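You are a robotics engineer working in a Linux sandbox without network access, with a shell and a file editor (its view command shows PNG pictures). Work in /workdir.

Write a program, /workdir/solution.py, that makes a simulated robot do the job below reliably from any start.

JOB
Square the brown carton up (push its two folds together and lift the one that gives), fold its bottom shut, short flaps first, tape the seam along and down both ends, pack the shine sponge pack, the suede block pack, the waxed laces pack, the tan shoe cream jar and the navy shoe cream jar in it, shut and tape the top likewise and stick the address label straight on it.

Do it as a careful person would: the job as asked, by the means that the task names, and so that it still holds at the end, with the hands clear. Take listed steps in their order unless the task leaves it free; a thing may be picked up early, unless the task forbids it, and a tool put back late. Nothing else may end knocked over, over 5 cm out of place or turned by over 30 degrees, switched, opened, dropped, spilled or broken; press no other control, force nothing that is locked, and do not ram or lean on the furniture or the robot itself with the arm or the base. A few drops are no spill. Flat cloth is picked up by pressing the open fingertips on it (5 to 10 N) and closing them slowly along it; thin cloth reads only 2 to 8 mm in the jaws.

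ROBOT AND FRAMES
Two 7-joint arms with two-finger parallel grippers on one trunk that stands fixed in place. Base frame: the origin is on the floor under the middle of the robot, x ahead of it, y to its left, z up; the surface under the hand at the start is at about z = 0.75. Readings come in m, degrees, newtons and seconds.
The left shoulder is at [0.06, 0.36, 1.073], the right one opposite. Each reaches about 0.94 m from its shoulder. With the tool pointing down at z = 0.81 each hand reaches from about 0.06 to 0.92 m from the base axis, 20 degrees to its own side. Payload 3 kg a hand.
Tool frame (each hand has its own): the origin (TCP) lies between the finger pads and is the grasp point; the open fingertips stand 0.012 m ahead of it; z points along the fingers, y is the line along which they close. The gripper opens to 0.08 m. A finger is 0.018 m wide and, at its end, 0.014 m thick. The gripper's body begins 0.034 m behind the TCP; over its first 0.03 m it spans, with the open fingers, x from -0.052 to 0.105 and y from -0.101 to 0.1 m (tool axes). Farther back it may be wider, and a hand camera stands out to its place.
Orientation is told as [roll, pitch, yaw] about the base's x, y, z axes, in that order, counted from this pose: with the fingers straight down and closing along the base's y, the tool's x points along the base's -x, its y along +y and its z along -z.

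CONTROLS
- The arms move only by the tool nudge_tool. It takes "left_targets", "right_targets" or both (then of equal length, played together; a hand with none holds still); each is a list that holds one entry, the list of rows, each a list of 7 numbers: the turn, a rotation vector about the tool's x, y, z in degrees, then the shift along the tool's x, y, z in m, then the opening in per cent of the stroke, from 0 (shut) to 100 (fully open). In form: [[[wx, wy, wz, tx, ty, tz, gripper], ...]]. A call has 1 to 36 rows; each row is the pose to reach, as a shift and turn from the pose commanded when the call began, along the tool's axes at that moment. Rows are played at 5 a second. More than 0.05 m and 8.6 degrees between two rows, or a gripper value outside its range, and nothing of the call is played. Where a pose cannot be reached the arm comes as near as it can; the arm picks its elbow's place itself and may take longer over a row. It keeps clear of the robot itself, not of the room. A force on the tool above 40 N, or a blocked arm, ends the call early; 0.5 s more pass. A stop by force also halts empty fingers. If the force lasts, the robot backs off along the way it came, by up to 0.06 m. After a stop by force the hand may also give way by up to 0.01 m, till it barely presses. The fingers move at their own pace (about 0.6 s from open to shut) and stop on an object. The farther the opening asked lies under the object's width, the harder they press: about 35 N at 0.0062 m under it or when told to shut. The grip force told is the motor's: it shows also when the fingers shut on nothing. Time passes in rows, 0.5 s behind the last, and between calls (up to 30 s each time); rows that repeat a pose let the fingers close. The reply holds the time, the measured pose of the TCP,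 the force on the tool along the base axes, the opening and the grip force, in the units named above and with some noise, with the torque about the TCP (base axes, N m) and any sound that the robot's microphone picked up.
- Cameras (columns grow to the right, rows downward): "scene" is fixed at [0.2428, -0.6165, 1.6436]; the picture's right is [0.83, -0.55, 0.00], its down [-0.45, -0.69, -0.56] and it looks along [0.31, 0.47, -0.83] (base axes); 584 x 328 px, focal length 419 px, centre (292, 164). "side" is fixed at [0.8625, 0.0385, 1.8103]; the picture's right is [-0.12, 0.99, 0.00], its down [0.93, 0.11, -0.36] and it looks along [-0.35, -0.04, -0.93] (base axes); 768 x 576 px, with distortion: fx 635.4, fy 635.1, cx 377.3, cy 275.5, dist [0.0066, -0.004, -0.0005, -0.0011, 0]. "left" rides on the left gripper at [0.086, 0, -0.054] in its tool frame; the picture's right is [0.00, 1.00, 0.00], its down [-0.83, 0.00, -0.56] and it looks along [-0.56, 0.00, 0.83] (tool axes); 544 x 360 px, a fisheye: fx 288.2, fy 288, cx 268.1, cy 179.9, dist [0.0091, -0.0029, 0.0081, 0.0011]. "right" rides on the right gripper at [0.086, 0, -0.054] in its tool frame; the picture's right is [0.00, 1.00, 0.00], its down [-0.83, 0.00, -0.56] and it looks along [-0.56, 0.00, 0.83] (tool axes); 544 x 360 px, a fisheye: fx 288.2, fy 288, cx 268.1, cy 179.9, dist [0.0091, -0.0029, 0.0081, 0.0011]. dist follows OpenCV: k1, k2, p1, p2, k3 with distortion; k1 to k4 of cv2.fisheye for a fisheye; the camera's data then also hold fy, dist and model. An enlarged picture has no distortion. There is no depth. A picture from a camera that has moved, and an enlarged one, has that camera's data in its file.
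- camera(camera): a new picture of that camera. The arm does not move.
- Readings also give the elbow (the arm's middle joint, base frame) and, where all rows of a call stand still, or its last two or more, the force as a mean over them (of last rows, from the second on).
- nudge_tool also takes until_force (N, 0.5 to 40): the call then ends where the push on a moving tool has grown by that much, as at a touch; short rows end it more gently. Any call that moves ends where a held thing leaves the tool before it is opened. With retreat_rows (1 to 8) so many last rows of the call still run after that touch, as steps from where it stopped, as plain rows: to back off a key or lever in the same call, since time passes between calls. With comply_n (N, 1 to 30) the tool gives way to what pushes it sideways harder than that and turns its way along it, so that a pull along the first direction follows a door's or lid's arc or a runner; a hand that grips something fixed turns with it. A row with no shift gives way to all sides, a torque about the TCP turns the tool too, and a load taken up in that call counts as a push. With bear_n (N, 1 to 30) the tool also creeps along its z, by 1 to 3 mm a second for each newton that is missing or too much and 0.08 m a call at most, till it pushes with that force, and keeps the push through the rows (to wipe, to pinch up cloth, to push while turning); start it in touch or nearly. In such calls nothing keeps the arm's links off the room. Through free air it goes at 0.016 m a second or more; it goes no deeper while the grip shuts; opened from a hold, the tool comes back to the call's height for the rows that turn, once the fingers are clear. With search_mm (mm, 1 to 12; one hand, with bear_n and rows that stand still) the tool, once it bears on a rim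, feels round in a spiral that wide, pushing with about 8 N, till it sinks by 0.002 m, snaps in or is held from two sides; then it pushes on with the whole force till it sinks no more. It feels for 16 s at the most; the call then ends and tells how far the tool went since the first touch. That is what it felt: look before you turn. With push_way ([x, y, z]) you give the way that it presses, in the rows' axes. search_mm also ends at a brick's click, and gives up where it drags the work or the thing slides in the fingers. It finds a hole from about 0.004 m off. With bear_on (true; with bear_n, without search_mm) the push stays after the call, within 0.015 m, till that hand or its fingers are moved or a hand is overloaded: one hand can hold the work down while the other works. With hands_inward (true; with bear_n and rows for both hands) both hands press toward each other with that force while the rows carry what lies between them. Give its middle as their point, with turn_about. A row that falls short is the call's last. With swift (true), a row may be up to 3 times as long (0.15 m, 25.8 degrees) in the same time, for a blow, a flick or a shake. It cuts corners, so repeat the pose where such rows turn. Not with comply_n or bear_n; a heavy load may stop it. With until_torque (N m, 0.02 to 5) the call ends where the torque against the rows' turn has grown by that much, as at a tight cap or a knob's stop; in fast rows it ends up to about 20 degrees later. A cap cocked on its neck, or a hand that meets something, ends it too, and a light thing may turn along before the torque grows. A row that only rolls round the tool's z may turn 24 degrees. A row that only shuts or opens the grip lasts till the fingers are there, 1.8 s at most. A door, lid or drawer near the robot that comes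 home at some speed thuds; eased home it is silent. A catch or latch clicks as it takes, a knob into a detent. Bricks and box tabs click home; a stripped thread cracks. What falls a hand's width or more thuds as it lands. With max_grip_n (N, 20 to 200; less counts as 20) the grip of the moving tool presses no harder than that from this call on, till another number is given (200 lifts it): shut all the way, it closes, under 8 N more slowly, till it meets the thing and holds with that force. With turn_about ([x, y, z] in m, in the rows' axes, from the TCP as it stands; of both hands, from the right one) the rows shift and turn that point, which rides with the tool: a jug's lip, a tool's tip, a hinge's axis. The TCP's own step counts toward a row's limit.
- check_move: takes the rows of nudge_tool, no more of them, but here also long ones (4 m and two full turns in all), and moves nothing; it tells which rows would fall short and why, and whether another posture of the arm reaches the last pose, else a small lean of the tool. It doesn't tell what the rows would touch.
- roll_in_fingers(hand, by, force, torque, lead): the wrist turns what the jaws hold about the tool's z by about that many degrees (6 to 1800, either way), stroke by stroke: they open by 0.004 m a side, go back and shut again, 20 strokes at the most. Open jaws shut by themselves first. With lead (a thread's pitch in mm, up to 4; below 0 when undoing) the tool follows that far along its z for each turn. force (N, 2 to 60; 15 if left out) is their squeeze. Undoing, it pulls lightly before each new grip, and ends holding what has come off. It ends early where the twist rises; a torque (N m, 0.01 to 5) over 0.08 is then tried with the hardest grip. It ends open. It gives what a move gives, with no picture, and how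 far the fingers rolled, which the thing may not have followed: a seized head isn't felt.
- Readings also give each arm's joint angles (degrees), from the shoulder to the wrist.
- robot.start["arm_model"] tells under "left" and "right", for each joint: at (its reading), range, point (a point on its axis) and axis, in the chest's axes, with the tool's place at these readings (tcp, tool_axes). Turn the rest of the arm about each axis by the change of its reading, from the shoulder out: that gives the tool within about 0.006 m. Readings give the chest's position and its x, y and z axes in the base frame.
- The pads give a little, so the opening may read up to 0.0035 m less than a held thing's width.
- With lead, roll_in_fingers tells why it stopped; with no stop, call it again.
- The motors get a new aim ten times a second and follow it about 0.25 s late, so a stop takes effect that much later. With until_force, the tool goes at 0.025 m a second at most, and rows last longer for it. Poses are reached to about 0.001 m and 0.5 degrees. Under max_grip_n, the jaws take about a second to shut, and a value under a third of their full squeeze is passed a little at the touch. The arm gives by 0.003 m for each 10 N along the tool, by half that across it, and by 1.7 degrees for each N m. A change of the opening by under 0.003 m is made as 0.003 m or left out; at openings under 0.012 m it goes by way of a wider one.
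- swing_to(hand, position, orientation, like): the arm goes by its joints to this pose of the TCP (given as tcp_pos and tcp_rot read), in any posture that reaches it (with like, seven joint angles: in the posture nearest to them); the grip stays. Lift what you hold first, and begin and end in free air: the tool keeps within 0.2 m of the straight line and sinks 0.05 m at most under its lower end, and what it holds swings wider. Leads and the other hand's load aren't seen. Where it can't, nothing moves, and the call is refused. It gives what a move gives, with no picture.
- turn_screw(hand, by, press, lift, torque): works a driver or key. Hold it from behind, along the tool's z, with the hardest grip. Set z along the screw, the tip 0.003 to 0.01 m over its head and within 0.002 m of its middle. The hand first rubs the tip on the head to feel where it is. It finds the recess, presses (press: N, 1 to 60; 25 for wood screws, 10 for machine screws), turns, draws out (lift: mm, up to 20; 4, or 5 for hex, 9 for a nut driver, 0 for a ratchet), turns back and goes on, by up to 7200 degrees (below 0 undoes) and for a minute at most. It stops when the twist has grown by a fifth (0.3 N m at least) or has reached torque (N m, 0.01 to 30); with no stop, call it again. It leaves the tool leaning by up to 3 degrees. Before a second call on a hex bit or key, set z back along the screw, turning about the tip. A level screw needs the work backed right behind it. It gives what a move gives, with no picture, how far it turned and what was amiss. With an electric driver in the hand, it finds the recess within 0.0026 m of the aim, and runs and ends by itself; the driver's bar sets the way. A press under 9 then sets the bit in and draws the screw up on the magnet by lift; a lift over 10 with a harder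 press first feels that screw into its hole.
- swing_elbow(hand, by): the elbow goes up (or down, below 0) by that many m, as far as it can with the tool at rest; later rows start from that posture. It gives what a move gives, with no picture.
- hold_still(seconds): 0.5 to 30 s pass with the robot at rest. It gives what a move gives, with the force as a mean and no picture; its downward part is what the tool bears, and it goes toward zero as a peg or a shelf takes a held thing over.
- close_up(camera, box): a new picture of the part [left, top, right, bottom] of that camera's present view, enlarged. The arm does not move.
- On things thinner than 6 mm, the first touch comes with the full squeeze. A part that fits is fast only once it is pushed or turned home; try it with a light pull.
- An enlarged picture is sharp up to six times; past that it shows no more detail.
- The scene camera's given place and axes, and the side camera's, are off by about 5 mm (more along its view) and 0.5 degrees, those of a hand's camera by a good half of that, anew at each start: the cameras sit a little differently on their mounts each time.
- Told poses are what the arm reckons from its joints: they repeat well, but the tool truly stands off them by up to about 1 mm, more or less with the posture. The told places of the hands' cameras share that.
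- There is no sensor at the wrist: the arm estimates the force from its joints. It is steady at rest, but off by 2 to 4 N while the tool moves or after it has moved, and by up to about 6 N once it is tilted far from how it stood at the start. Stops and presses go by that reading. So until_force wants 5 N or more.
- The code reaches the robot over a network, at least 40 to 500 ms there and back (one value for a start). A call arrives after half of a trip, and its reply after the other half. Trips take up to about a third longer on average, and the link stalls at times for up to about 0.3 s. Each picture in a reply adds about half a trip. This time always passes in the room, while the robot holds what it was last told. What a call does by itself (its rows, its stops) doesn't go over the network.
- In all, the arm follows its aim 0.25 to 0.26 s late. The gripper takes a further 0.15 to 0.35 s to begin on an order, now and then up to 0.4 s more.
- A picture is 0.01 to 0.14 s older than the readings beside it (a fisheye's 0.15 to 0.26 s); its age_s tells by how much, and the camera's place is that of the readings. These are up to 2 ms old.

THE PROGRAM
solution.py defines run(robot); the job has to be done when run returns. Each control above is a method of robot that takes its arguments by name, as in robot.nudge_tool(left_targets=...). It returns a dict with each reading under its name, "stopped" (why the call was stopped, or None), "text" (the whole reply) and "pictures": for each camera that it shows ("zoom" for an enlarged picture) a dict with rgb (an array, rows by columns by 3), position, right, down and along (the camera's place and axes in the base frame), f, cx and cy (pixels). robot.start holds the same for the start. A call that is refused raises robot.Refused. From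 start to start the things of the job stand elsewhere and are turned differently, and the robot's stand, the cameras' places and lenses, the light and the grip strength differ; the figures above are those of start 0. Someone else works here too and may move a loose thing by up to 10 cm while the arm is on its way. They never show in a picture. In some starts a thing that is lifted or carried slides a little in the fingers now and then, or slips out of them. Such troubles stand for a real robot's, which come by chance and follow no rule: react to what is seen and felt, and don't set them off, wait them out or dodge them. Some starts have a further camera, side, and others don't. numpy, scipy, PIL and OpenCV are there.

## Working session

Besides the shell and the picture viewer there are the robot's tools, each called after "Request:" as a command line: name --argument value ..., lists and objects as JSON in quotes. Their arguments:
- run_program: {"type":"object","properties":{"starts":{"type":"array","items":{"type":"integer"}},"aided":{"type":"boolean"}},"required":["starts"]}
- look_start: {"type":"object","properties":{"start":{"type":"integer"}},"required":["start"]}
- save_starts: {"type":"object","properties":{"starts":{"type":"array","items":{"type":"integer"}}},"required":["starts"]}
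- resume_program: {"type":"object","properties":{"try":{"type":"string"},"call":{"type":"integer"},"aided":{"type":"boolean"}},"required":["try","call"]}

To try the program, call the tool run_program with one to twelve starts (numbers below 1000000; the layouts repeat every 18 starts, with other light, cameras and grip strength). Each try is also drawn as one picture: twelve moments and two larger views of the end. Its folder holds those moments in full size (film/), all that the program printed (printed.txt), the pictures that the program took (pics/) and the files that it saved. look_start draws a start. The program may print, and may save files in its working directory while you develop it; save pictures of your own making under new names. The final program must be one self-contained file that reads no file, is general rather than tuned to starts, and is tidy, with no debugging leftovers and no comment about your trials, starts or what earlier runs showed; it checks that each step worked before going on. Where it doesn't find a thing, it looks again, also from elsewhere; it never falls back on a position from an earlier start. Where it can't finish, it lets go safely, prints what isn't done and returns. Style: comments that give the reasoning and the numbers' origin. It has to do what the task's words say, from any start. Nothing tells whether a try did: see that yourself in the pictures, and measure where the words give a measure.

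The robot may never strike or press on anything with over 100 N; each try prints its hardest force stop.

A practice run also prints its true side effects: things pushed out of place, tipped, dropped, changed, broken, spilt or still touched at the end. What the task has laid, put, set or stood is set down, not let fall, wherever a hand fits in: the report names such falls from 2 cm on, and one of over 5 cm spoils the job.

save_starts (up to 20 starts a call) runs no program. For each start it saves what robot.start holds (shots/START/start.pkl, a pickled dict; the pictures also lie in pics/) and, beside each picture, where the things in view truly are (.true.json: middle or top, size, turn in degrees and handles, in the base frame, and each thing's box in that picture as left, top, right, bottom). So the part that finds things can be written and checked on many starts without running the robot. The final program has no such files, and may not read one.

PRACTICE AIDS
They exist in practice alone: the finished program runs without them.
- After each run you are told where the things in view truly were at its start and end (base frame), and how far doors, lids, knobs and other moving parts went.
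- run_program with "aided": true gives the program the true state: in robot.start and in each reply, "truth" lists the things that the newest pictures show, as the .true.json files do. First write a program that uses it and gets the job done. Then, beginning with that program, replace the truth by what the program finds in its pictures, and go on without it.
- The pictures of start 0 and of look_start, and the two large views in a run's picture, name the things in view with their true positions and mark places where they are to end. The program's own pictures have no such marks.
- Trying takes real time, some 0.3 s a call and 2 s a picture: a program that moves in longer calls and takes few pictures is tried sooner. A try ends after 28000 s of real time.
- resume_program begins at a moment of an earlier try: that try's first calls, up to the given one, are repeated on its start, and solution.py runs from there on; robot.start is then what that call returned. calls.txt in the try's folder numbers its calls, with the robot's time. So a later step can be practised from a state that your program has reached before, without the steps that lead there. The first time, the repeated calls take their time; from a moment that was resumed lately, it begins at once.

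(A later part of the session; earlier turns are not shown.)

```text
start 121: the program ran to its end; ended at 938 s after 412 calls; force stops 0; side effects: order navy was dropped, not set down; navy shoe cream jar was let fall 22 cm into its place; picture: runs/064_start121/film.png
truly, at the start (base frame, m): brown carton middle [0.659, 0.02, 0.752], turned -97.0 degrees; shine sponge pack middle [0.661, 0.24, 0.777], turned -94.0 degrees; brown carton inside top [0.615, 0.025, 0.838], turned -97.0 degrees; suede block pack middle [0.658, 0.345, 0.772], turned 2.0 degrees; waxed laces pack middle [0.555, 0.199, 0.77], turned -1.0 degrees; tan shoe cream jar middle [0.538, 0.358, 0.779], turned -91.0 degrees; navy shoe cream jar middle [0.537, 0.278, 0.779], turned -91.0 degrees; address label middle [0.636, -0.517, 0.834], turned -85.0 degrees; order board middle [0.604, 0.281, 0.754], turned -91.0 degrees; black polish dauber middle [0.812, 0.38, 0.764], turned 10.0 degrees; brown carton back bottom flap middle [0.545, -0.137, 0.762], turned to 0.0 degrees (shut 90.0, open 0.0); brown carton right bottom flap middle [0.544, -0.172, 0.755], turned to -0.0 degrees (shut 90.0, open 0.0); white-bristled dauber middle [0.813, 0.44, 0.764], turned 5.0 degrees; canvas white lid middle [0.8, 0.26, 0.764], turned -105.0 degrees; canvas white tin middle [0.8, 0.26, 0.758], turned -105.0 degrees; brown carton back wall middle [0.638, -0.149, 0.762], turned to 178.0 degrees (shut 90.0, open 0.0)
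truly, at the end (base frame, m): brown carton middle [0.666, -0.045, 0.802], turned -90.0 degrees; shine sponge pack middle [0.61, -0.047, 0.772], turned 0.0 degrees; brown carton inside top [0.579, -0.046, 0.758], turned -90.0 degrees; suede block pack middle [0.61, -0.047, 0.803], turned 0.0 degrees; waxed laces pack middle [0.61, -0.047, 0.827], turned 1.0 degrees; tan shoe cream jar middle [0.531, -0.047, 0.773], turned 180.0 degrees; navy shoe cream jar middle [0.528, 0.138, 0.774], turned -179.0 degrees; address label middle [0.636, -0.517, 0.834], turned -85.0 degrees; brown carton front top flap middle [0.665, -0.045, 0.896], turned to 0.7 degrees (shut 90.0, open 0.0); brown carton right top flap middle [0.58, -0.169, 0.892], turned to 0.0 degrees (shut 90.0, open 0.0); brown carton left top flap middle [0.578, 0.074, 0.892], turned to 1.4 degrees (shut 90.0, open 0.0); brown carton back top flap middle [0.46, -0.048, 0.882], turned to -47.4 degrees (shut 90.0, open 0.0); brown carton back wall middle [0.492, -0.048, 0.802], turned to 90.6 degrees (shut 90.0, open 0.0); brown carton right wall middle [0.58, -0.169, 0.802], turned to 89.4 degrees (shut 90.0, open 0.0); brown carton left wall middle [0.578, 0.075, 0.802], turned to 89.4 degrees (shut 90.0, open 0.0); brown carton front bottom flap middle [0.623, -0.046, 0.752], turned to 90.1 degrees (shut 90.0, open 0.0)
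truly, parts that move: brown carton back bottom flap turns from 90 (shut) to 0 (open) degrees: 0 at the start, -3.3 to 90.3 on the way, 90 at the end; brown carton right bottom flap turns from 90 (shut) to 0 (open) degrees: -0 at the start, -0.3 to 148.3 on the way, 89.8 at the end; brown carton back wall turns from 90 (shut) to 0 (open) degrees: 178 at the start, 45 to 178 on the way, 90.6 at the end; brown carton left bottom flap turns from 90 (shut) to 0 (open) degrees: 0 at the start, -0.3 to 150 on the way, 89.8 at the end; brown carton front bottom flap turns from 90 (shut) to 0 (open) degrees: 0 at the start, 0 to 90.3 on the way, 90.1 at the end; brown carton left wall turns from 90 (shut) to 0 (open) degrees: 2 at the start, 2 to 135 on the way, 89.4 at the end; brown carton right wall turns from 90 (shut) to 0 (open) degrees: 2 at the start, 2 to 135 on the way, 89.4 at the end; brown carton left top flap turns from 90 (shut) to 0 (open) degrees: 0 at the start, -0.3 to 1.4 on the way, 1.4 at the end
Stopped, as the navy shoe cream jar was not found. Not done: pack the goods, fold its top shut, tape its top, stick the label on.
The hands are not parked, as a move did not get through (it fell short).

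start 122: the program ran to its end; ended at 1423 s after 664 calls; force stops 6, the hardest at 49 N; side effects: order navy was dropped, not set down; picture: runs/064_start122/film.png
truly, at the start (base frame, m): brown carton middle [0.738, 0.008, 0.752], turned -96.0 degrees; shine sponge pack middle [0.755, 0.224, 0.777], turned -94.0 degrees; brown carton inside top [0.694, 0.013, 0.838], turned -96.0 degrees; suede block pack middle [0.752, 0.329, 0.772], turned 2.0 degrees; waxed laces pack middle [0.65, 0.183, 0.77], turned -1.0 degrees; tan shoe cream jar middle [0.632, 0.341, 0.779], turned -91.0 degrees; navy shoe cream jar middle [0.631, 0.261, 0.779], turned -91.0 degrees; address label middle [0.683, -0.507, 0.834], turned -91.0 degrees; order board middle [0.698, 0.265, 0.754], turned -91.0 degrees; brown carton back bottom flap middle [0.627, -0.15, 0.762], turned to 0.0 degrees (shut 90.0, open 0.0); brown carton right bottom flap middle [0.627, -0.186, 0.755], turned to -0.0 degrees (shut 90.0, open 0.0); brown carton back wall middle [0.72, -0.161, 0.762], turned to 178.0 degrees (shut 90.0, open 0.0); brown carton left bottom flap middle [0.653, 0.053, 0.759], turned to 0.0 degrees (shut 90.0, open 0.0); red tape gun middle [0.758, -0.35, 0.788], turned -1.0 degrees; brown carton back top flap middle [0.813, -0.171, 0.762], turned to 0.0 degrees (shut 90.0, open 0.0); brown carton front bottom flap middle [0.645, 0.018, 0.752], turned to 0.0 degrees (shut 90.0, open 0.0)
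truly, at the end (base frame, m): brown carton middle [0.708, 0.016, 0.802], turned -34.0 degrees; shine sponge pack middle [0.679, -0.033, 0.772], turned 57.0 degrees; brown carton inside top [0.66, -0.056, 0.758], turned -34.0 degrees; suede block pack middle [0.678, -0.034, 0.803], turned 57.0 degrees; waxed laces pack middle [0.678, -0.033, 0.826], turned 56.0 degrees; tan shoe cream jar middle [0.638, -0.102, 0.773], turned -120.0 degrees; navy shoe cream jar middle [0.601, -0.069, 0.781], turned -134.0 degrees; address label middle [0.683, -0.507, 0.834], turned -91.0 degrees; brown carton back top flap middle [0.615, -0.131, 0.896], turned to -0.5 degrees (shut 90.0, open 0.0); label feeder middle [0.709, -0.507, 0.796], turned -91.0 degrees; red tape gun middle [0.756, -0.322, 0.788], turned 0.0 degrees; tape gun board middle [0.758, -0.435, 0.754], turned -91.0 degrees; order board middle [0.699, 0.265, 0.754], turned -91.0 degrees; brown carton back wall middle [0.615, -0.131, 0.802], turned to 91.7 degrees (shut 90.0, open 0.0)
truly, parts that move: brown carton back bottom flap turns from 90 (shut) to 0 (open) degrees: 0 at the start, -3.3 to 90.3 on the way, 90 at the end; brown carton right bottom flap turns from 90 (shut) to 0 (open) degrees: -0 at the start, -0.3 to 148.7 on the way, 89.7 at the end; brown carton back wall turns from 90 (shut) to 0 (open) degrees: 178 at the start, 45 to 178 on the way, 91.7 at the end; brown carton left bottom flap turns from 90 (shut) to 0 (open) degrees: 0 at the start, -0.3 to 149.6 on the way, 89.7 at the end; brown carton back top flap turns from 90 (shut) to 0 (open) degrees: 0 at the start, -85.6 to 13.1 on the way, -0.5 at the end; brown carton front bottom flap turns from 90 (shut) to 0 (open) degrees: 0 at the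 start, -1.8 to 90.3 on the way, 90 at the end; brown carton left wall turns from 90 (shut) to 0 (open) degrees: 2 at the start, 2 to 135 on the way, 88.3 at the end; brown carton left top flap turns from 90 (shut) to 0 (open) degrees: 0 at the start, -1.2 to 120.1 on the way, 71.5 at the end
Stopped, as a move did not get through (stopped in row 12 (right hand): the force on the tool passed its limit at 48 N (the readings are from after the stop); the commanded pose is now the measured one). Not done: fold its top shut, tape its top, stick the label on.

start 124: the program ran to its end; ended at 1120 s after 515 calls; force stops 0; side effects: order laces was dropped, not set down; picture: runs/064_start124/film.png
truly, at the start (base frame, m): brown carton middle [0.678, -0.051, 0.752], turned -93.0 degrees; shine sponge pack middle [0.762, 0.186, 0.777], turned -89.0 degrees; brown carton inside top [0.633, -0.048, 0.838], turned -93.0 degrees; suede block pack middle [0.749, 0.29, 0.772], turned 7.0 degrees; waxed laces pack middle [0.66, 0.135, 0.77], turned 4.0 degrees; tan shoe cream jar middle [0.629, 0.291, 0.779], turned -86.0 degrees; navy shoe cream jar middle [0.635, 0.211, 0.779], turned -86.0 degrees; address label middle [0.724, -0.565, 0.834], turned -93.0 degrees; brown carton back bottom flap middle [0.574, -0.215, 0.762], turned to 0.0 degrees (shut 90.0, open 0.0); brown carton back wall middle [0.668, -0.221, 0.762], turned to 178.0 degrees (shut 90.0, open 0.0); brown carton back top flap middle [0.762, -0.226, 0.762], turned to 0.0 degrees (shut 90.0, open 0.0); brown carton front bottom flap middle [0.584, -0.046, 0.752], turned to 0.0 degrees (shut 90.0, open 0.0); order board middle [0.702, 0.221, 0.754], turned -86.0 degrees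; brown carton left bottom flap middle [0.59, -0.011, 0.759], turned to 0.0 degrees (shut 90.0, open 0.0); brown carton left wall middle [0.68, -0.016, 0.759], turned to 2.0 degrees (shut 90.0, open 0.0); red tape gun middle [0.805, -0.411, 0.788], turned -3.0 degrees
truly, at the end (base frame, m): brown carton middle [0.716, 0.028, 0.802], turned -39.0 degrees; shine sponge pack middle [0.682, -0.017, 0.771], turned 50.0 degrees; brown carton inside top [0.661, -0.039, 0.758], turned -39.0 degrees; suede block pack middle [0.682, -0.016, 0.802], turned 51.0 degrees; waxed laces pack middle [0.607, 0.023, 0.768], turned 52.0 degrees; tan shoe cream jar middle [0.631, -0.076, 0.773], turned -125.0 degrees; navy shoe cream jar middle [0.632, -0.075, 0.813], turned 101.0 degrees; address label middle [0.645, -0.078, 0.855], turned -130.0 degrees; label feeder middle [0.75, -0.566, 0.796], turned -93.0 degrees; red tape gun middle [0.806, -0.383, 0.788], turned -3.0 degrees; order board middle [0.7, 0.226, 0.754], turned -87.0 degrees
truly, parts that move: brown carton back bottom flap turns from 90 (shut) to 0 (open) degrees: 0 at the start, -3.3 to 90.3 on the way, 90 at the end; brown carton back wall turns from 90 (shut) to 0 (open) degrees: 178 at the start, 45 to 178 on the way, 91 at the end; brown carton back top flap turns from 90 (shut) to 0 (open) degrees: 0 at the start, -85.3 to 90.3 on the way, 90.2 at the end; brown carton front bottom flap turns from 90 (shut) to 0 (open) degrees: 0 at the start, -2.1 to 90.3 on the way, 90 at the end; brown carton left bottom flap turns from 90 (shut) to 0 (open) degrees: 0 at the start, -0.5 to 148.2 on the way, 89.7 at the end; brown carton left wall turns from 90 (shut) to 0 (open) degrees: 2 at the start, 2 to 135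 on the way, 89 at the end; brown carton left top flap turns from 90 (shut) to 0 (open) degrees: 0 at the start, -1 to 143.6 on the way, 90 at the end; brown carton front top flap turns from 90 (shut) to 0 (open) degrees: 0 at the start, 0 to 90.3 on the way, 90.2 at the end

start 125: the program ran to its end; ended at 803 s after 371 calls; force stops 0; side effects: order suede was dropped, not set down; picture: runs/064_start125/film.png
truly, at the start (base frame, m): brown carton middle [0.601, 0.006, 0.752], turned -97.0 degrees; shine sponge pack middle [0.605, 0.24, 0.777], turned -93.0 degrees; brown carton inside top [0.557, 0.011, 0.838], turned -97.0 degrees; suede block pack middle [0.6, 0.345, 0.772], turned 3.0 degrees; waxed laces pack middle [0.5, 0.197, 0.77], turned 0.0 degrees; tan shoe cream jar middle [0.48, 0.355, 0.779], turned -90.0 degrees; navy shoe cream jar middle [0.48, 0.275, 0.779], turned -90.0 degrees; address label middle [0.601, -0.52, 0.834], turned -89.0 degrees; order board middle [0.548, 0.28, 0.754], turned -90.0 degrees; brown carton back wall middle [0.581, -0.163, 0.762], turned to 178.0 degrees (shut 90.0, open 0.0); brown carton right wall middle [0.577, -0.198, 0.755], turned to 2.0 degrees (shut 90.0, open 0.0); brown carton back bottom flap middle [0.488, -0.152, 0.762], turned to 0.0 degrees (shut 90.0, open 0.0); brown carton right bottom flap middle [0.488, -0.188, 0.755], turned to -0.0 degrees (shut 90.0, open 0.0); brown carton back top flap middle [0.675, -0.174, 0.762], turned to 0.0 degrees (shut 90.0, open 0.0); brown carton right top flap middle [0.667, -0.208, 0.755], turned to -0.0 degrees (shut 90.0, open 0.0); brown carton left bottom flap middle [0.516, 0.051, 0.759], turned to 0.0 degrees (shut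 90.0, open 0.0)
truly, at the end (base frame, m): brown carton middle [0.667, -0.171, 0.802], turned -90.0 degrees; shine sponge pack middle [0.611, -0.172, 0.772], turned 0.0 degrees; brown carton inside top [0.581, -0.171, 0.758], turned -90.0 degrees; suede block pack middle [0.526, 0.112, 0.785], turned 111.0 degrees; waxed laces pack middle [0.5, 0.197, 0.77], turned 0.0 degrees; tan shoe cream jar middle [0.48, 0.355, 0.779], turned -90.0 degrees; navy shoe cream jar middle [0.48, 0.275, 0.779], turned -90.0 degrees; address label middle [0.601, -0.52, 0.834], turned -89.0 degrees; brown carton back top flap middle [0.462, -0.172, 0.882], turned to -47.3 degrees (shut 90.0, open 0.0); brown carton front top flap middle [0.667, -0.171, 0.896], turned to 0.4 degrees (shut 90.0, open 0.0); brown carton left top flap middle [0.581, -0.05, 0.892], turned to 0.0 degrees (shut 90.0, open 0.0); brown carton right top flap middle [0.58, -0.294, 0.892], turned to -0.4 degrees (shut 90.0, open 0.0); brown carton back wall middle [0.494, -0.172, 0.802], turned to 90.7 degrees (shut 90.0, open 0.0); brown carton left wall middle [0.581, -0.05, 0.802], turned to 89.3 degrees (shut 90.0, open 0.0); brown carton right wall middle [0.58, -0.294, 0.802], turned to 89.3 degrees (shut 90.0, open 0.0); brown carton back bottom flap middle [0.537, -0.173, 0.752], turned to 90.0 degrees (shut 90.0, open 0.0)
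truly, parts that move: brown carton back wall turns from 90 (shut) to 0 (open) degrees: 178 at the start, 45 to 178 on the way, 90.7 at the end; brown carton right wall turns from 90 (shut) to 0 (open) degrees: 2 at the start, 2 to 135 on the way, 89.3 at the end; brown carton back bottom flap turns from 90 (shut) to 0 (open) degrees: 0 at the start, -3.3 to 90.3 on the way, 90 at the end; brown carton right bottom flap turns from 90 (shut) to 0 (open) degrees: -0 at the start, -0.1 to 149.1 on the way, 89.8 at the end; brown carton back top flap turns from 90 (shut) to 0 (open) degrees: 0 at the start, -84.8 to 1.6 on the way, -47.3 at the end; brown carton right top flap turns from 90 (shut) to 0 (open) degrees: -0 at the start, -0.4 to 1 on the way, -0.4 at the end; brown carton left bottom flap turns from 90 (shut) to 0 (open) degrees: 0 at the start, -0.7 to 148.7 on the way, 89.8 at the end; brown carton front bottom flap turns from 90 (shut) to 0 (open) degrees: 0 at the start, 0 to 90.3 on the way, 90.1 at the end
Stopped, as the suede block pack has moved. Not done: pack the goods, fold its top shut, tape its top, stick the label on.
The hands are not parked, as a move did not get through (it fell short).

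start 127: the program ran to its end; ended at 1113 s after 533 calls; force stops 0; side effects: none; picture: runs/064_start127/film.png
truly, at the start (base frame, m): brown carton middle [0.641, -0.054, 0.752], turned -88.0 degrees; shine sponge pack middle [0.649, 0.208, 0.777], turned -94.0 degrees; brown carton inside top [0.597, -0.055, 0.838], turned -88.0 degrees; suede block pack middle [0.645, 0.313, 0.772], turned 2.0 degrees; waxed laces pack middle [0.543, 0.167, 0.77], turned -1.0 degrees; tan shoe cream jar middle [0.526, 0.325, 0.779], turned -91.0 degrees; navy shoe cream jar middle [0.524, 0.245, 0.779], turned -91.0 degrees; address label middle [0.597, -0.584, 0.834], turned -90.0 degrees; brown carton back bottom flap middle [0.553, -0.227, 0.762], turned to 0.0 degrees (shut 90.0, open 0.0); brown carton right bottom flap middle [0.558, -0.262, 0.755], turned to -0.0 degrees (shut 90.0, open 0.0); brown carton back wall middle [0.647, -0.224, 0.762], turned to 178.0 degrees (shut 90.0, open 0.0); order board middle [0.592, 0.249, 0.754], turned -91.0 degrees; brown carton front bottom flap middle [0.547, -0.057, 0.752], turned to 0.0 degrees (shut 90.0, open 0.0); brown carton back top flap middle [0.74, -0.221, 0.762], turned to 0.0 degrees (shut 90.0, open 0.0); brown carton left bottom flap middle [0.55, -0.022, 0.759], turned to 0.0 degrees (shut 90.0, open 0.0); red tape gun middle [0.672, -0.427, 0.788], turned 0.0 degrees
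truly, at the end (base frame, m): brown carton middle [0.634, 0.021, 0.802], turned -40.0 degrees; shine sponge pack middle [0.597, -0.024, 0.771], turned 51.0 degrees; brown carton inside top [0.579, -0.045, 0.758], turned -40.0 degrees; suede block pack middle [0.6, -0.021, 0.802], turned 50.0 degrees; waxed laces pack middle [0.6, -0.021, 0.826], turned -130.0 degrees; tan shoe cream jar middle [0.549, -0.081, 0.773], turned -133.0 degrees; navy shoe cream jar middle [0.551, -0.081, 0.813], turned 168.0 degrees; address label middle [0.56, -0.079, 0.855], turned -130.0 degrees; red tape gun middle [0.673, -0.4, 0.788], turned 0.0 degrees; label feeder middle [0.623, -0.584, 0.796], turned -91.0 degrees; tape gun board middle [0.673, -0.513, 0.754], turned -90.0 degrees; order board middle [0.592, 0.249, 0.754], turned -91.0 degrees; brown carton right top flap middle [0.64, -0.097, 0.849], turned to 90.7 degrees (shut 90.0, open 0.0); brown carton back top flap middle [0.553, -0.081, 0.853], turned to 90.2 degrees (shut 90.0, open 0.0); white-bristled dauber middle [0.813, 0.39, 0.764], turned 5.0 degrees; brown carton back wall middle [0.525, -0.114, 0.802], turned to 91.0 degrees (shut 90.0, open 0.0)
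truly, parts that move: brown carton back bottom flap turns from 90 (shut) to 0 (open) degrees: 0 at the start, -3.2 to 90.3 on the way, 90 at the end; brown carton right bottom flap turns from 90 (shut) to 0 (open) degrees: -0 at the start, -0.4 to 148.7 on the way, 89.7 at the end; brown carton back wall turns from 90 (shut) to 0 (open) degrees: 178 at the start, 45 to 178 on the way, 91 at the end; brown carton front bottom flap turns from 90 (shut) to 0 (open) degrees: 0 at the start, 0 to 90.3 on the way, 90 at the end; brown carton back top flap turns from 90 (shut) to 0 (open) degrees: 0 at the start, -84.8 to 90.3 on the way, 90.2 at the end; brown carton left bottom flap turns from 90 (shut) to 0 (open) degrees: 0 at the start, -0.2 to 149.8 on the way, 89.7 at the end; brown carton left wall turns from 90 (shut) to 0 (open) degrees: 2 at the start, 2 to 135 on the way, 89 at the end; brown carton left top flap turns from 90 (shut) to 0 (open) degrees: 0 at the start, -0.3 to 148.4 on the way, 90 at the end

start 130: the program ran to its end; ended at 978 s after 396 calls; force stops 0; side effects: order navy was dropped, not set down; order laces was dropped, not set down; waxed laces pack was let fall 22 cm into its place; navy shoe cream jar was let fall 21 cm into its place; picture: runs/064_start130/film.png
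truly, at the start (base frame, m): brown carton middle [0.486, 0.07, 0.752], turned -67.0 degrees; shine sponge pack middle [0.565, 0.33, 0.777], turned -93.0 degrees; brown carton inside top [0.445, 0.052, 0.838], turned -67.0 degrees; suede block pack middle [0.56, 0.435, 0.772], turned 3.0 degrees; waxed laces pack middle [0.46, 0.287, 0.77], turned 0.0 degrees; tan shoe cream jar middle [0.44, 0.445, 0.779], turned -90.0 degrees; navy shoe cream jar middle [0.44, 0.365, 0.779], turned -90.0 degrees; address label middle [0.505, -0.476, 0.834], turned -84.0 degrees; brown carton back wall middle [0.552, -0.087, 0.762], turned to 178.0 degrees (shut 90.0, open 0.0); brown carton back bottom flap middle [0.465, -0.123, 0.762], turned to 0.0 degrees (shut 90.0, open 0.0); brown carton front bottom flap middle [0.399, 0.033, 0.752], turned to 0.0 degrees (shut 90.0, open 0.0); brown carton left wall middle [0.472, 0.102, 0.759], turned to 2.0 degrees (shut 90.0, open 0.0); brown carton left bottom flap middle [0.389, 0.067, 0.759], turned to 0.0 degrees (shut 90.0, open 0.0); brown carton back top flap middle [0.638, -0.051, 0.762], turned to 0.0 degrees (shut 90.0, open 0.0); order board middle [0.508, 0.37, 0.754], turned -90.0 degrees; brown carton front top flap middle [0.573, 0.106, 0.752], turned to 0.0 degrees (shut 90.0, open 0.0)
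truly, at the end (base frame, m): brown carton middle [0.672, 0.012, 0.802], turned -94.0 degrees; shine sponge pack middle [0.614, 0.014, 0.772], turned -4.0 degrees; brown carton inside top [0.585, 0.018, 0.758], turned -94.0 degrees; suede block pack middle [0.613, 0.014, 0.803], turned -3.0 degrees; waxed laces pack middle [0.538, 0.033, 0.767], turned 86.0 degrees; tan shoe cream jar middle [0.537, 0.022, 0.797], turned -177.0 degrees; navy shoe cream jar middle [0.646, 0.068, 0.781], turned 69.0 degrees; address label middle [0.505, -0.476, 0.834], turned -84.0 degrees; label feeder middle [0.531, -0.473, 0.796], turned -84.0 degrees; brown carton left top flap middle [0.594, 0.138, 0.892], turned to 0.5 degrees (shut 90.0, open 0.0); red tape gun middle [0.561, -0.284, 0.788], turned 6.0 degrees; tape gun board middle [0.572, -0.397, 0.754], turned -84.0 degrees; order board middle [0.508, 0.37, 0.754], turned -90.0 degrees; black polish dauber middle [0.712, 0.43, 0.764], turned 10.0 degrees; brown carton right top flap middle [0.577, -0.104, 0.892], turned to -0.1 degrees (shut 90.0, open 0.0); white-bristled dauber middle [0.713, 0.49, 0.764], turned 5.0 degrees
truly, parts that move: brown carton back wall turns from 90 (shut) to 0 (open) degrees: 178 at the start, 45 to 178 on the way, 90.8 at the end; brown carton back bottom flap turns from 90 (shut) to 0 (open) degrees: 0 at the start, -3.3 to 90.3 on the way, 90 at the end; brown carton front bottom flap turns from 90 (shut) to 0 (open) degrees: 0 at the start, 0 to 90.3 on the way, 89.9 at the end; brown carton left wall turns from 90 (shut) to 0 (open) degrees: 2 at the start, 2 to 135 on the way, 89.2 at the end; brown carton left bottom flap turns from 90 (shut) to 0 (open) degrees: 0 at the start,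 -0.4 to 150.6 on the way, 89.8 at the end; brown carton back top flap turns from 90 (shut) to 0 (open) degrees: 0 at the start, -85.1 to 1.2 on the way, -47.6 at the end; brown carton front top flap turns from 90 (shut) to 0 (open) degrees: 0 at the start, 0 to 1.4 on the way, 0.3 at the end; brown carton left top flap turns from 90 (shut) to 0 (open) degrees: 0 at the start, -0.8 to 0.9 on the way, 0.5 at the end
Stopped, as the navy shoe cream jar was not found. Not done: pack the goods, fold its top shut, tape its top, stick the label on.
```

```bash
cd /workdir; G='FAULT|STOP|SLOW|REFUSED|Failed|Moved|Dropped' W=220 dev/logs.sh 064_ | head -150; cat dev/logs.sh; cat dev/tail.py
```

```text
== runs/064_start119
FAULT plan {'the waxed laces pack': 0.2679691402474043, 'the navy shoe cream jar': 0.6082469119345953}
[264] nudge _play_drop:1810 t=558.0 STOP stopped in row 4 (left hand): the force on the tool changed by as much as was asked; the commanded p  | l [0.593,0.327,0.811] [0,0,8] F [2,2,-1] T [-0.3,0.1,-0.1] w 0.0536
[264] FAULT take_good:1252 the fingers met something on their way 
[281] nudge _play_drop:1810 t=588.3 STOP stopped in row 5 (left hand): the force on the tool changed by as much as was asked; the commanded p  | l [0.593,0.327,0.811] [0,0,8] F [1,2,0] T [-0.1,0.1,0.0] w 0.0536
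[281] FAULT take_good:1252 the fingers met something on their way 
[298] nudge _play_drop:1810 t=618.3 STOP stopped in row 5 (left hand): the force on the tool changed by as much as was asked; the commanded p  | l [0.593,0.326,0.811] [0,0,8] F [2,0,-1] T [0.0,0.3,0.2] w 0.0536
[298] FAULT take_good:1252 the fingers met something on their way 
[315] nudge _play_drop:1810 t=648.5 STOP stopped in row 5 (left hand): the force on the tool changed by as much as was asked; the commanded p  | l [0.593,0.327,0.811] [0,0,8] F [2,2,1] T [-0.1,0.3,0.2] w 0.0536
[315] FAULT take_good:1252 the fingers met something on their way 
[332] nudge _play_drop:1810 t=679.6 STOP stopped in row 5 (left hand): the force on the tool changed by as much as was asked; the commanded p  | l [0.593,0.327,0.811] [0,0,8] F [1,2,1] T [-0.2,-0.0,0.2] w 0.0536
[332] FAULT take_good:1252 the fingers met something on their way 
[349] nudge _play_drop:1810 t=710.7 STOP stopped in row 4 (left hand): the force on the tool changed by as much as was asked; the commanded p  | l [0.593,0.327,0.811] [0,0,8] F [1,4,0] T [-0.4,0.1,0.1] w 0.0543
[349] FAULT take_good:1252 the fingers met something on their way 
[366] nudge _play_drop:1810 t=741.9 STOP stopped in row 4 (left hand): the force on the tool changed by as much as was asked; the commanded p  | l [0.593,0.327,0.811] [0,0,8] F [1,2,0] T [-0.2,-0.1,0.2] w 0.0543
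[366] FAULT take_good:1252 the fingers met something on their way 
[375] FAULT pack_next:1653 the fingers met something on their way 
== runs/064_start121
FAULT plan {'the navy shoe cream jar': 0.6888851913625664, 'the suede block pack': 0.4551135090299727}
FAULT dropping at [0.627 0.149 1.02 ]
[252] FAULT carry_good:1264 the suede block pack is not in the jaws 
FAULT dropping at [0.531 0.047 1.02 ]
[317] FAULT carry_good:1264 the navy shoe cream jar is not in the jaws 
[332] FAULT see_good:1597 the navy shoe cream jar was not found 
[346] FAULT see_good:1597 the navy shoe cream jar was not found 
[360] FAULT see_good:1597 the navy shoe cream jar was not found 
[374] FAULT see_good:1597 the navy shoe cream jar was not found 
[388] FAULT see_good:1597 the navy shoe cream jar was not found 
[402] FAULT see_good:1597 the navy shoe cream jar was not found 
[410] FAULT pack_next:1653 the navy shoe cream jar was not found 
[412] FAULT _play_drop:1810 a move did not get through (it fell short) 
== runs/064_start122
FAULT plan {'the navy shoe cream jar': 0.7775140557840515, 'the waxed laces pack': 0.4373296320723156}
FAULT dropping at [0.663 0.075 1.02 ]
[407] FAULT carry_good:1264 the waxed laces pack is not in the jaws 
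[442] nudge _play_drop:1810 t=998.4 STOP stopped in row 7 (left hand): the force on the tool changed by as much as was asked; the commanded p  | l [0.649,0.137,0.771] [0,0,-117] F [0,-4,-2] T [0.2,-0.1,0.0] w 0.0542
[442] FAULT take_good:1252 the fingers met something on their way 
[459] nudge _play_drop:1810 t=1029.5 STOP stopped in row 7 (left hand): the force on the tool changed by as much as was asked; the commanded p  | l [0.649,0.137,0.771] [0,0,-117] F [0,-2,-1] T [0.2,-0.0,-0.1] w 0.0536
[459] FAULT take_good:1252 the fingers met something on their way 
[476] nudge _play_drop:1810 t=1059.9 STOP stopped in row 7 (left hand): the force on the tool passed its limit at 40 N (the readings are from   | l [0.649,0.136,0.771] [0,0,-117] F [-1,-2,0] T [0.1,-0.1,0.1] w 0.0553
[476] FAULT take_good:1252 the fingers met something on their way 
FAULT dropping at [0.606 0.011 1.02 ]
[561] FAULT carry_good:1264 the navy shoe cream jar is not in the jaws 
[598] nudge _play_drop:1810 t=1301.3 STOP stopped in row 3 (left hand): the force on the tool passed its limit at 44 N (the readings are from   | l [0.555,0.046,0.847] [3,0,-131] F [1,-3,2] T [0.1,-0.1,0.0] w 0.0801 | r 
[598] FAULT _play_drop:1810 a move did not get through (stopped in row 3 (left hand): the force on the tool passed its limit at 44 N (the readings are from after the stop); the commanded pose is now the measured one) 
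[612] nudge _play_drop:1810 t=1328.8 STOP stopped in row 14 (right hand): the force on the tool passed its limit at 49 N (the readings are fro  | l [0.694,0.044,0.922] [0,0,-129] F [3,4,-1] T [-0.3,0.1,0.2] w 0.0801 | r 
[612] FAULT _play_drop:1810 a move did not get through (stopped in row 14 (right hand): the force on the tool passed its limit at 49 N (the readings are from after the stop); the commanded pose is now the measured one) 
[626] nudge _play_drop:1810 t=1354.1 STOP stopped in row 12 (right hand): the force on the tool passed its limit at 49 N (the readings are fro  | l [0.692,0.044,0.924] [0,0,-127] F [2,2,1] T [-0.2,0.0,0.1] w 0.0801 | r [
[626] FAULT _play_drop:1810 a move did not get through (stopped in row 12 (right hand): the force on the tool passed its limit at 49 N (the readings are from after the stop); the commanded pose is now the measured one) 
[640] nudge _play_drop:1810 t=1379.4 STOP stopped in row 12 (right hand): the force on the tool passed its limit at 48 N (the readings are fro  | l [0.687,0.042,0.923] [0,0,-126] F [5,1,-2] T [-0.1,0.4,0.2] w 0.0801 | r 
[640] FAULT _play_drop:1810 a move did not get through (stopped in row 12 (right hand): the force on the tool passed its limit at 48 N (the readings are from after the stop); the commanded pose is now the measured one) 
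[654] nudge _play_drop:1810 t=1404.5 STOP stopped in row 12 (right hand): the force on the tool passed its limit at 48 N (the readings are fro  | l [0.685,0.041,0.923] [0,0,-124] F [0,1,1] T [-0.1,-0.1,0.1] w 0.0801 | r 
[654] FAULT _play_drop:1810 a move did not get through (stopped in row 12 (right hand): the force on the tool passed its limit at 48 N (the readings are from after the stop); the commanded pose is now the measured one) 
[661] FAULT shut:1532 a move did not get through (stopped in row 12 (right hand): the force on the tool passed its limit at 48 N (the readings are from after the stop); the commanded pose is now the measured one) 
== runs/064_start124
FAULT plan {'the waxed laces pack': 0.600177920214251, 'the navy shoe cream jar': 0.6689325585526213}
FAULT dropping at [ 0.673 -0.016  1.02 ]
[266] FAULT carry_good:1264 the waxed laces pack is not in the jaws 
FAULT dropping at [ 0.62  -0.014  1.02 ]
[299] FAULT carry_good:1264 the navy shoe cream jar is not in the jaws 
== runs/064_start125
FAULT plan {'the navy shoe cream jar': 0.7001608143323983, 'the suede block pack': 0.7190679909580882}
FAULT dropping at [0.599 0.025 1.02 ]
[252] FAULT carry_good:1264 the suede block pack is not in the jaws 
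[286] FAULT confirm:790 the suede block pack has moved suede block pack (0.517,0.088) 64.5 0.750 q=0.20  err -8.6,-24.0mm -46.5
[301] FAULT confirm:790 the suede block pack has moved suede block pack (0.517,0.088) 63.4 0.750 q=0.20  err -8.8,-24.2mm -47.6
[316] FAULT confirm:790 the suede block pack has moved suede block pack (0.517,0.088) 64.1 0.750 q=0.20  err -8.5,-24.0mm -46.9
[331] FAULT confirm:790 the suede block pack has moved suede block pack (0.516,0.089) 60.0 0.750 q=0.19  err -9.7,-23.0mm -51.0
[346] FAULT confirm:790 the suede block pack has moved suede block pack (0.513,0.102) 28.2 0.750 q=0.40  err -12.6,-9.9mm -82.8
[361] FAULT confirm:790 the suede block pack has moved suede block pack (0.513,0.103) 28.3 0.750 q=0.42  err -13.0,-9.4mm -82.7
[369] FAULT pack_next:1653 the suede block pack has moved 
[371] FAULT _play_drop:1810 a move did not get through (it fell short) 
== runs/064_start126
FAULT plan {'the suede block pack': 0.8738712079247964, 'the navy shoe cream jar': 0.8374982531386489}
FAULT dropping at [0.596 0.037 1.02 ]
[252] FAULT carry_good:1264 the suede block pack is not in the jaws 
FAULT dropping at [0.516 0.046 1.02 ]
[300] FAULT carry_good:1264 the navy shoe cream jar is not in the jaws 
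[349] nudge _play_drop:1810 t=817.2 STOP stopped in row 14 (right hand): the force on the tool passed its limit at 52 N (the readings are fro  | l [0.611,0.055,0.921] [0,1,-128] F [2,4,1] T [-0.1,-0.1,0.2] w 0.0801 | r [
[349] FAULT _play_drop:1810 a move did not get through (stopped in row 14 (right hand): the force on the tool passed its limit at 52 N (the readings are from after the stop); the commanded pose is now the measured one) 
[363] nudge _play_drop:1810 t=845.2 STOP stopped in row 13 (right hand): the force on the tool passed its limit at 45 N (the readings are fro  | l [0.615,0.061,0.922] [0,1,-126] F [2,6,2] T [-0.2,-0.2,0.0] w 0.0798 | r [
[363] FAULT _play_drop:1810 a move did not get through (stopped in row 13 (right hand): the force on the tool passed its limit at 45 N (the readings are from after the stop); the commanded pose is now the measured one) 
[377] nudge _play_drop:1810 t=873.0 STOP stopped in row 13 (right hand): the force on the tool passed its limit at 47 N (the readings are fro  | l [0.614,0.061,0.922] [0,1,-125] F [2,5,1] T [0.0,-0.2,0.1] w 0.0798 | r [0
[377] FAULT _play_drop:1810 a move did not get through (stopped in row 13 (right hand): the force on the tool passed its limit at 47 N (the readings are from after the stop); the commanded pose is now the measured one) 
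[391] nudge _play_drop:1810 t=900.6 STOP stopped in row 13 (right hand): the force on the tool passed its limit at 44 N (the readings are fro  | l [0.613,0.064,0.922] [0,1,-123] F [2,5,1] T [-0.1,-0.2,0.1] w 0.0801 | r [
[391] FAULT _play_drop:1810 a move did not get through (stopped in row 13 (right hand): the force on the tool passed its limit at 44 N (the readings are from after the stop); the commanded pose is now the measured one) 
[398] FAULT shut:1532 a move did not get through (stopped in row 13 (right hand): the force on the tool passed its limit at 44 N (the readings are from after the stop); the commanded pose is now the measured one) 
== runs/064_start127
FAULT plan {'the navy shoe cream jar': 0.6544897473725003, 'the shine sponge pack': 0.28556352861318013}
FAULT dropping at [0.632 0.1   1.02 ]
[237] FAULT carry_good:1264 the shine sponge pack is not in the jaws 
FAULT dropping at [ 5.31e-01 -1.00e-03  1.02e+00]
[317] FAULT carry_good:1264 the navy shoe cream jar is not in the jaws 
[393] nudge _play_drop:1810 t=827.0 STOP stopped in row 13 (left hand): the force on the tool changed by as much as was asked; the commanded   | l [0.537,-0.099,0.842] [0,-7,180] F [0,0,2] T [-0.0,-0.0,-0.1] w 0.0479
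== runs/064_start128
FAULT plan {'the navy shoe cream jar': 0.6967138125437753, 'the tan shoe cream jar': 0.5608223805106674}
[232] FAULT confirm:790 the shine sponge pack has moved shine sponge pack (0.681,0.312) -92.8 0.759 q=0.64  err 0.6,-3.2mm -0.8
[254] nudge _play_drop:1810 t=606.7 STOP stopped in row 23 (left hand): the force on the tool changed by as much as was asked; the commanded   | l [0.634,0.042,0.792] [0,0,0] F [-1,1,2] T [0.1,0.1,0.1] w 0.0465
[284] nudge _play_drop:1810 t=676.9 STOP stopped in row 7 (left hand): the force on the tool changed by as much as was asked; the commanded p  | l [0.635,0.042,0.84] [0,0,0] F [0,1,0] T [-0.1,0.0,0.0] w 0.0291
FAULT dropping at [0.567 0.216 1.02 ]
[296] FAULT carry_good:1264 the tan shoe cream jar is not in the jaws 
FAULT dropping at [0.565 0.135 1.02 ]
[391] FAULT carry_good:1264 the navy shoe cream jar is not in the jaws 
== runs/064_start130
FAULT plan {'the navy shoe cream jar': 0.9085991391045769, 'the waxed laces pack': 0.7514435444594539}
FAULT dropping at [0.584 0.05  1.02 ]
[267] FAULT carry_good:1264 the waxed laces pack is not in the jaws 
[288] nudge _play_drop:1810 t=740.0 STOP stopped in row 18 (left hand): the force on the tool changed by as much as was asked; the commanded   | l [0.537,0.019,0.82] [0,-7,178] F [1,2,2] T [-0.4,-0.1,0.2] w 0.0483
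FAULT dropping at [0.525 0.044 1.02 ]
[300] FAULT carry_good:1264 the navy shoe cream jar is not in the jaws 
[315] FAULT see_good:1597 the navy shoe cream jar was not found 
[329] FAULT see_good:1597 the navy shoe cream jar was not found 
[343] FAULT see_good:1597 the navy shoe cream jar was not found 
[357] FAULT see_good:1597 the navy shoe cream jar was not found 
[371] FAULT see_good:1597 the navy shoe cream jar was not found 
[385] FAULT see_good:1597 the navy shoe cream jar was not found 
[393] FAULT pack_next:1653 the navy shoe cream jar was not found 
== runs/064_start131
FAULT plan {'the shine sponge pack': 0.5005910231406687, 'the navy shoe cream jar': 0.47337775420659056}
FAULT dropping at [0.581 0.17  1.02 ]
[236] FAULT carry_good:1264 the shine sponge pack is not in the jaws 
FAULT dropping at [0.482 0.211 1.02 ]
[369] FAULT carry_good:1264 the navy shoe cream jar is not in the jaws 
[384] FAULT see_good:1597 the navy shoe cream jar was not found 
[398] FAULT see_good:1597 the navy shoe cream jar was not found 
[412] FAULT see_good:1597 the navy shoe cream jar was not found 
[426] FAULT see_good:1597 the navy shoe cream jar was not found 
[440] FAULT see_good:1597 the navy shoe cream jar was not found 
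[454] FAULT see_good:1597 the navy shoe cream jar was not found 
[462] FAULT pack_next:1653 the navy shoe cream jar was not found 
== runs/064_start132
FAULT plan {'the tan shoe cream jar': 0.44504937411220025, 'the waxed laces pack': 0.8019678681288804}
[262] FAULT confirm:790 the waxed laces pack has moved waxed laces pack (0.601,0.292) 2.7 0.759 q=0.70  err 0.3,-0.5mm -0.3
FAULT dropping at [0.603 0.046 1.02 ]
[281] FAULT carry_good:1264 the waxed laces pack is not in the jaws 
FAULT dropping at [0.534 0.22  1.02 ]
[299] FAULT carry_good:1264 the tan shoe cream jar is not in the jaws 
== runs/064_start135
FAULT plan {'the shine sponge pack': 0.8369745955611889, 'the waxed laces pack': 0.6712060655025043}
FAULT dropping at [0.61  0.032 1.02 ]
[236] FAULT carry_good:1264 the shine sponge pack is not in the jaws 
[257] nudge _play_drop:1810 t=564.3 STOP stopped in row 11 (left hand): the force on the tool changed by as much as was asked; the commanded   | l [0.603,-0.009,0.827] [0,0,0] F [0,0,2] T [-0.2,0.0,0.0] w 0.0397
FAULT dropping at [0.589 0.052 1.02 ]
[269] FAULT carry_good:1264 the waxed laces pack is not in the jaws 
[334] nudge _play_drop:1810 t=719.9 STOP stopped in row 12 (right hand): the force on the tool passed its limit at 41 N (the readings are fro  | l [0.484,0.062,0.837] [2,0,-130] F [4,-3,2] T [-0.1,-0.1,0.2] w 0.08 | r [0
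[334] FAULT _play_drop:1810 a move did not get through (stopped in row 12 (right hand): the force on the tool passed its limit at 41 N (the readings are from after the stop); the commanded pose is now the measured one) 
[348] nudge _play_drop:1810 t=748.4 STOP stopped in row 13 (right hand): the force on the tool passed its limit at 56 N (the readings are fro  | l [0.618,0.066,0.922] [1,1,-128] F [2,2,1] T [-0.1,-0.1,0.3] w 0.08 | r [0.
[348] FAULT _play_drop:1810 a move did not get through (stopped in row 13 (right hand): the force on the tool passed its limit at 56 N (the readings are from after the stop); the commanded pose is now the measured one) 
[362] nudge _play_drop:1810 t=774.9 STOP stopped in row 12 (right hand): the force on the tool passed its limit at 48 N (the readings are fro  | l [0.618,0.072,0.922] [0,2,-125] F [3,4,1] T [-0.2,-0.0,0.1] w 0.08 | r [0.
[362] FAULT _play_drop:1810 a move did not get through (stopped in row 12 (right hand): the force on the tool passed its limit at 48 N (the readings are from after the stop); the commanded pose is now the measured one) 
#!/bin/bash
# usage: logs.sh nruns|run... : G=regex N=lines W=width
cd /workdir
if [[ "$1" =~ ^[0-9]{1,2}$ ]]; then RS=$(ls -d runs/* | sort -V | tail -$1); else RS=$(for r in "$@"; do ls -d runs/$r*; done); fi
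for R in $RS; do echo "== $R"; grep -E "${G:-SEE|SLOW|FAULT|STOP|REFUSED|===|\(fit|Error|places|line [0-9]}" $R/log.txt | grep -vE "${X:-^$}" | sed -E "${Q:-s/ q \[[^]]*\]//g}; s/ cpu=[0-9.]+$//" | cut -c1-${W:-220} | tail -${N:-200}; done
date +%T


# ======================= development tail =======================
import sys as _sys, json as _json, pickle as _pickle, base64 as _b64, time as _time, traceback as _tb
LOG = open('log.txt', 'w'); VIEWS = open('views.json', 'w'); KNOWN = {}; NOW = dict(n=0, step='', depth=0)
def log(*a): print(*a, file=LOG, flush=True)
_SKIP = {'play', 'go', 'follow', 'swing', 'swing_both', 'wait', 'elbow', 'park', 'reach', 'view', 'call', 'along', '<listcomp>', '<genexpr>', '<lambda>', '<dictcomp>', 'aim', 'look', '_where', '__init__', 'expect', 'wrapped', '_failed', 'find', 'see_box', 'achieve', 'release', 'rise'}
def _where():
    f = _sys._getframe(1)
    while f and f.f_code.co_name in _SKIP: f = f.f_back
    return f'{f.f_code.co_name}:{f.f_lineno}' if f else '?'
def _hand(L, h):
    return ' '.join(str(x).replace(' ', '') for x in (h[0], [round(v, 3) for v in L[h + '_tcp_pos']], [round(v) for v in L[h + '_tcp_rot']], 'F', [round(v) for v in L[h + '_ft_force']], 'T', [round(v, 1) for v in L[h + '_torque']], 'w', L[h + '_grip_width'], 'q', [round(v) for v in L[h + '_joint angles']]))
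class Counted:
    def __init__(s, r): s._r = r; s.start = r.start; s.Refused = r.Refused; s.last = r.start
    def __getattr__(s, k):
        f = getattr(s._r, k)
        def call(**kw):
            NOW['n'] += 1; n = NOW['n']; t0 = _time.time()
            try: L = f(**kw)
            except s.Refused as e: log(f'[{n}] {k} {_where()} REFUSED {e}'); raise
            KNOWN.update({t['name']: dict(t, n=n) for t in L.get('truth') or []})
            if k == 'camera':
                print(_json.dumps(dict(n=n, camera=kw['camera'], tag=NOW['step'] + ' ' + _where(), truth=L.get('truth'), state={a: v for a, v in s.last.items() if a.split('_')[0] in HANDS}), default=lambda a: np.asarray(a).tolist()), file=VIEWS, flush=True)
                log(f'[{n}] pic {kw["camera"]} {_where()} {"SLOW %.0fs " % (_time.time() - t0) if _time.time() - t0 > 60 else ""}')
            else:
                s.last = L; hs = [kw['hand']] if 'hand' in kw else [h for h in HANDS if h + '_targets' in kw] or HANDS
                sound = [l for l in L['text'].split('\n') if 'sound' in l.lower() or 'heard' in l.lower()]
                log(f'[{n}] {k[:5]} {_where()} t={L.get("time")} {"SLOW %.0fs " % (_time.time() - t0) if _time.time() - t0 > 60 else ""}{"STOP " + L["stopped"][:100] if L.get("stopped") else ""} {" ".join(sound)[:100]} | ' + ' | '.join(_hand(L, h) for h in hs))
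            return L
        return call
def _true(kind):
    T = KNOWN; name = kind.name[4:]
    try:
        if name == 'carton':
            th = ([t['now'] if 'back' not in n else 180 - t['now'] for n, t in sorted(T.items(), key=lambda i: -i[1]['n']) if n.endswith('wall')] + [90])[0]; t = T['brown carton']; F = V(*t['centre'])
            if kind is LYING: return np.r_[F[:2], t['yaw'] + 90, th], t['n']
            yaw = wrap(t['yaw'] + 65, 180) + 25; w, u = box_axes(yaw); s = 1 if F[2] > 0.85 else -1
            return np.r_[(F + s * HALF_W * (w * sind(th) - u * cosd(th)))[:2], yaw, th], t['n']
        if name == 'tape gun': t = T['red tape gun']; return np.r_[t['handles'][0][:2], t['yaw']], t['n']
        t = T[name]; return np.r_[t['centre'][:2], t['yaw'] + 90 * (name == 'address label')], t['n']
    except KeyError: return None, 0
def _seen(s):
    true, n = _true(s.kind); text = f'{s.kind.name[4:]}{ {LYING: "/L", UPTURNED: "/D", UPRIGHT: "/U"}.get(s.kind, "")} ({s.pose[0]:.3f},{s.pose[1]:.3f}) ' + ' '.join(f'{v:.1f}' if abs(v) > 1.5 or i == 0 else f'{v:.3f}' for i, v in enumerate(s.pose[2:])) + f' q={s.quality:.2f}'
    if true is not None:
        e = s.pose[:len(true)] - true; e[2] = wrap(e[2], 180)
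        text += f'  err {e[0] * 1e3:.1f},{e[1] * 1e3:.1f}mm ' + ' '.join(f'{v:.1f}' for v in e[2:]) + (f' (old {NOW["n"] - n})' if NOW['n'] - n > 4 else '')
        if s.kind in (UPTURNED, UPRIGHT): text += ' ' + ','.join(f"{k[13:].replace(' flap', '').replace('bottom', 'b').replace('top', 't').replace(' ', '')}={t['now']:.0f}" for k, t in KNOWN.items() if k.endswith('flap') and 'now' in t and NOW['n'] - t['n'] < 4 and ('bottom' in k) == (s.kind is UPTURNED))
    return text
def _wrap(f, name, text):
    def wrapped(*a, **k):
        NOW['depth'] += 1; t0 = _time.process_time()
        try: r = f(*a, **k)
        finally: NOW['depth'] -= 1
        if NOW['depth'] == 0 or name != 'fit': log(f'[{NOW["n"]}] SEE {name} {_where()} {text(r)} cpu={_time.process_time() - t0:.1f}')
        elif not r: log(f'[{NOW["n"]}]   (fit {text(r)})')
        return r
    return wrapped
fit = _wrap(fit, 'fit', _seen); Eyes.find = _wrap(Eyes.find, 'find', _seen); Eyes.confirm = _wrap(Eyes.confirm, 'confirm', _seen)
lies_in = _wrap(lies_in, 'in', str); Job.grasp = _wrap(Job.grasp, 'grasp', str); tape_shows = _wrap(tape_shows, 'tape', str); gun_slip = _wrap(gun_slip, 'slip', lambda r: str(np.round(r, 4)))
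def _failed(self, *a):
    Exception.__init__(self, *a); f = _sys._getframe(1)
    log(f'[{NOW["n"]}] FAULT {_where()} {a[0]}', _seen(f.f_locals['now']) if f.f_code.co_name == 'confirm' else '')
Failed.__init__ = _failed
KINDS = dict(LYING=LYING, UPTURNED=UPTURNED, UPRIGHT=UPRIGHT, GUN=GUN, LABEL_FED=LABEL_FED, LABEL_LAID=LABEL_LAID, **{f'G{i}': k for i, k in enumerate(GOODS)}, **BOARDS)
def _pack(v):
    if isinstance(v, Seen): return ('seen', next(n for n, k in KINDS.items() if k is v.kind), v.pose)
    if isinstance(v, list): return [_pack(x) for x in v]
    if isinstance(v, dict): return {k: _pack(x) for k, x in v.items()}
    return v
class _NoFinder:
    views = []
    def quality(self, pose): return 0.7
def _unpack(v):
    if isinstance(v, tuple) and len(v) == 3 and isinstance(v[0], str): return Seen(KINDS[v[1]], _NoFinder(), v[2])
    if isinstance(v, list): return [_unpack(x) for x in v]
    if isinstance(v, dict): return {k: _unpack(x) for k, x in v.items()}
    return v
_steps, _run = Job.steps, run
def _logged_steps(job):
    def wrapped_step(i, what, f):
        def step():
            NOW['step'] = f's{i}'
            if i: job.rig.wait(0.5)
            log(f'=== step {i} {what} begins after call {NOW["n"]} t={job.rig.last.get("time")} {_time.strftime("%T")}')
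            _pickle.dump(dict(n=NOW['n'], job={k: _pack(v) for k, v in vars(job).items() if k not in ('rig', 'eyes', 'faults')}, rig=(job.rig.p, job.rig.R, job.rig.g), lenses={h: (l.mount, l.cast) for h, l in job.eyes.lenses.items()}), open(f'state{i}.pkl', 'wb'))
            f()
            if i == 0: log('   places', {k: v.round(3).tolist() for k, v in vars(job).items() if isinstance(v, np.ndarray)}, {h: (np.degrees(l.mount[:3]).round(2).tolist(), (l.mount[3:] * 1e3).round(1).tolist(), sum(len(p[1]) for p in l.pairs)) for h, l in job.eyes.lenses.items()})
        return step
    if STATE:
        S = _pickle.loads(_b64.b64decode(STATE)); NOW['n'] = S['n']; vars(job).update(_unpack(S['job'])); job.rig.p, job.rig.R, job.rig.g = S['rig']; init = Lens.__init__
        for h in HANDS: job.eyes.view(h); job.eyes.lenses[h].mount, job.eyes.lenses[h].cast = S['lenses'][h]
    return [(what, wrapped_step(i, what, f)) for i, (what, f) in enumerate(_steps(job))][FROM:UPTO + 1]
Job.steps = _logged_steps
def run(robot):
    try: _run(Counted(robot))
    except Exception: log(_tb.format_exc()); raise
    log(f'=== end after call {NOW["n"]} cpu {_time.process_time():.0f} {_time.strftime("%T")}')
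```

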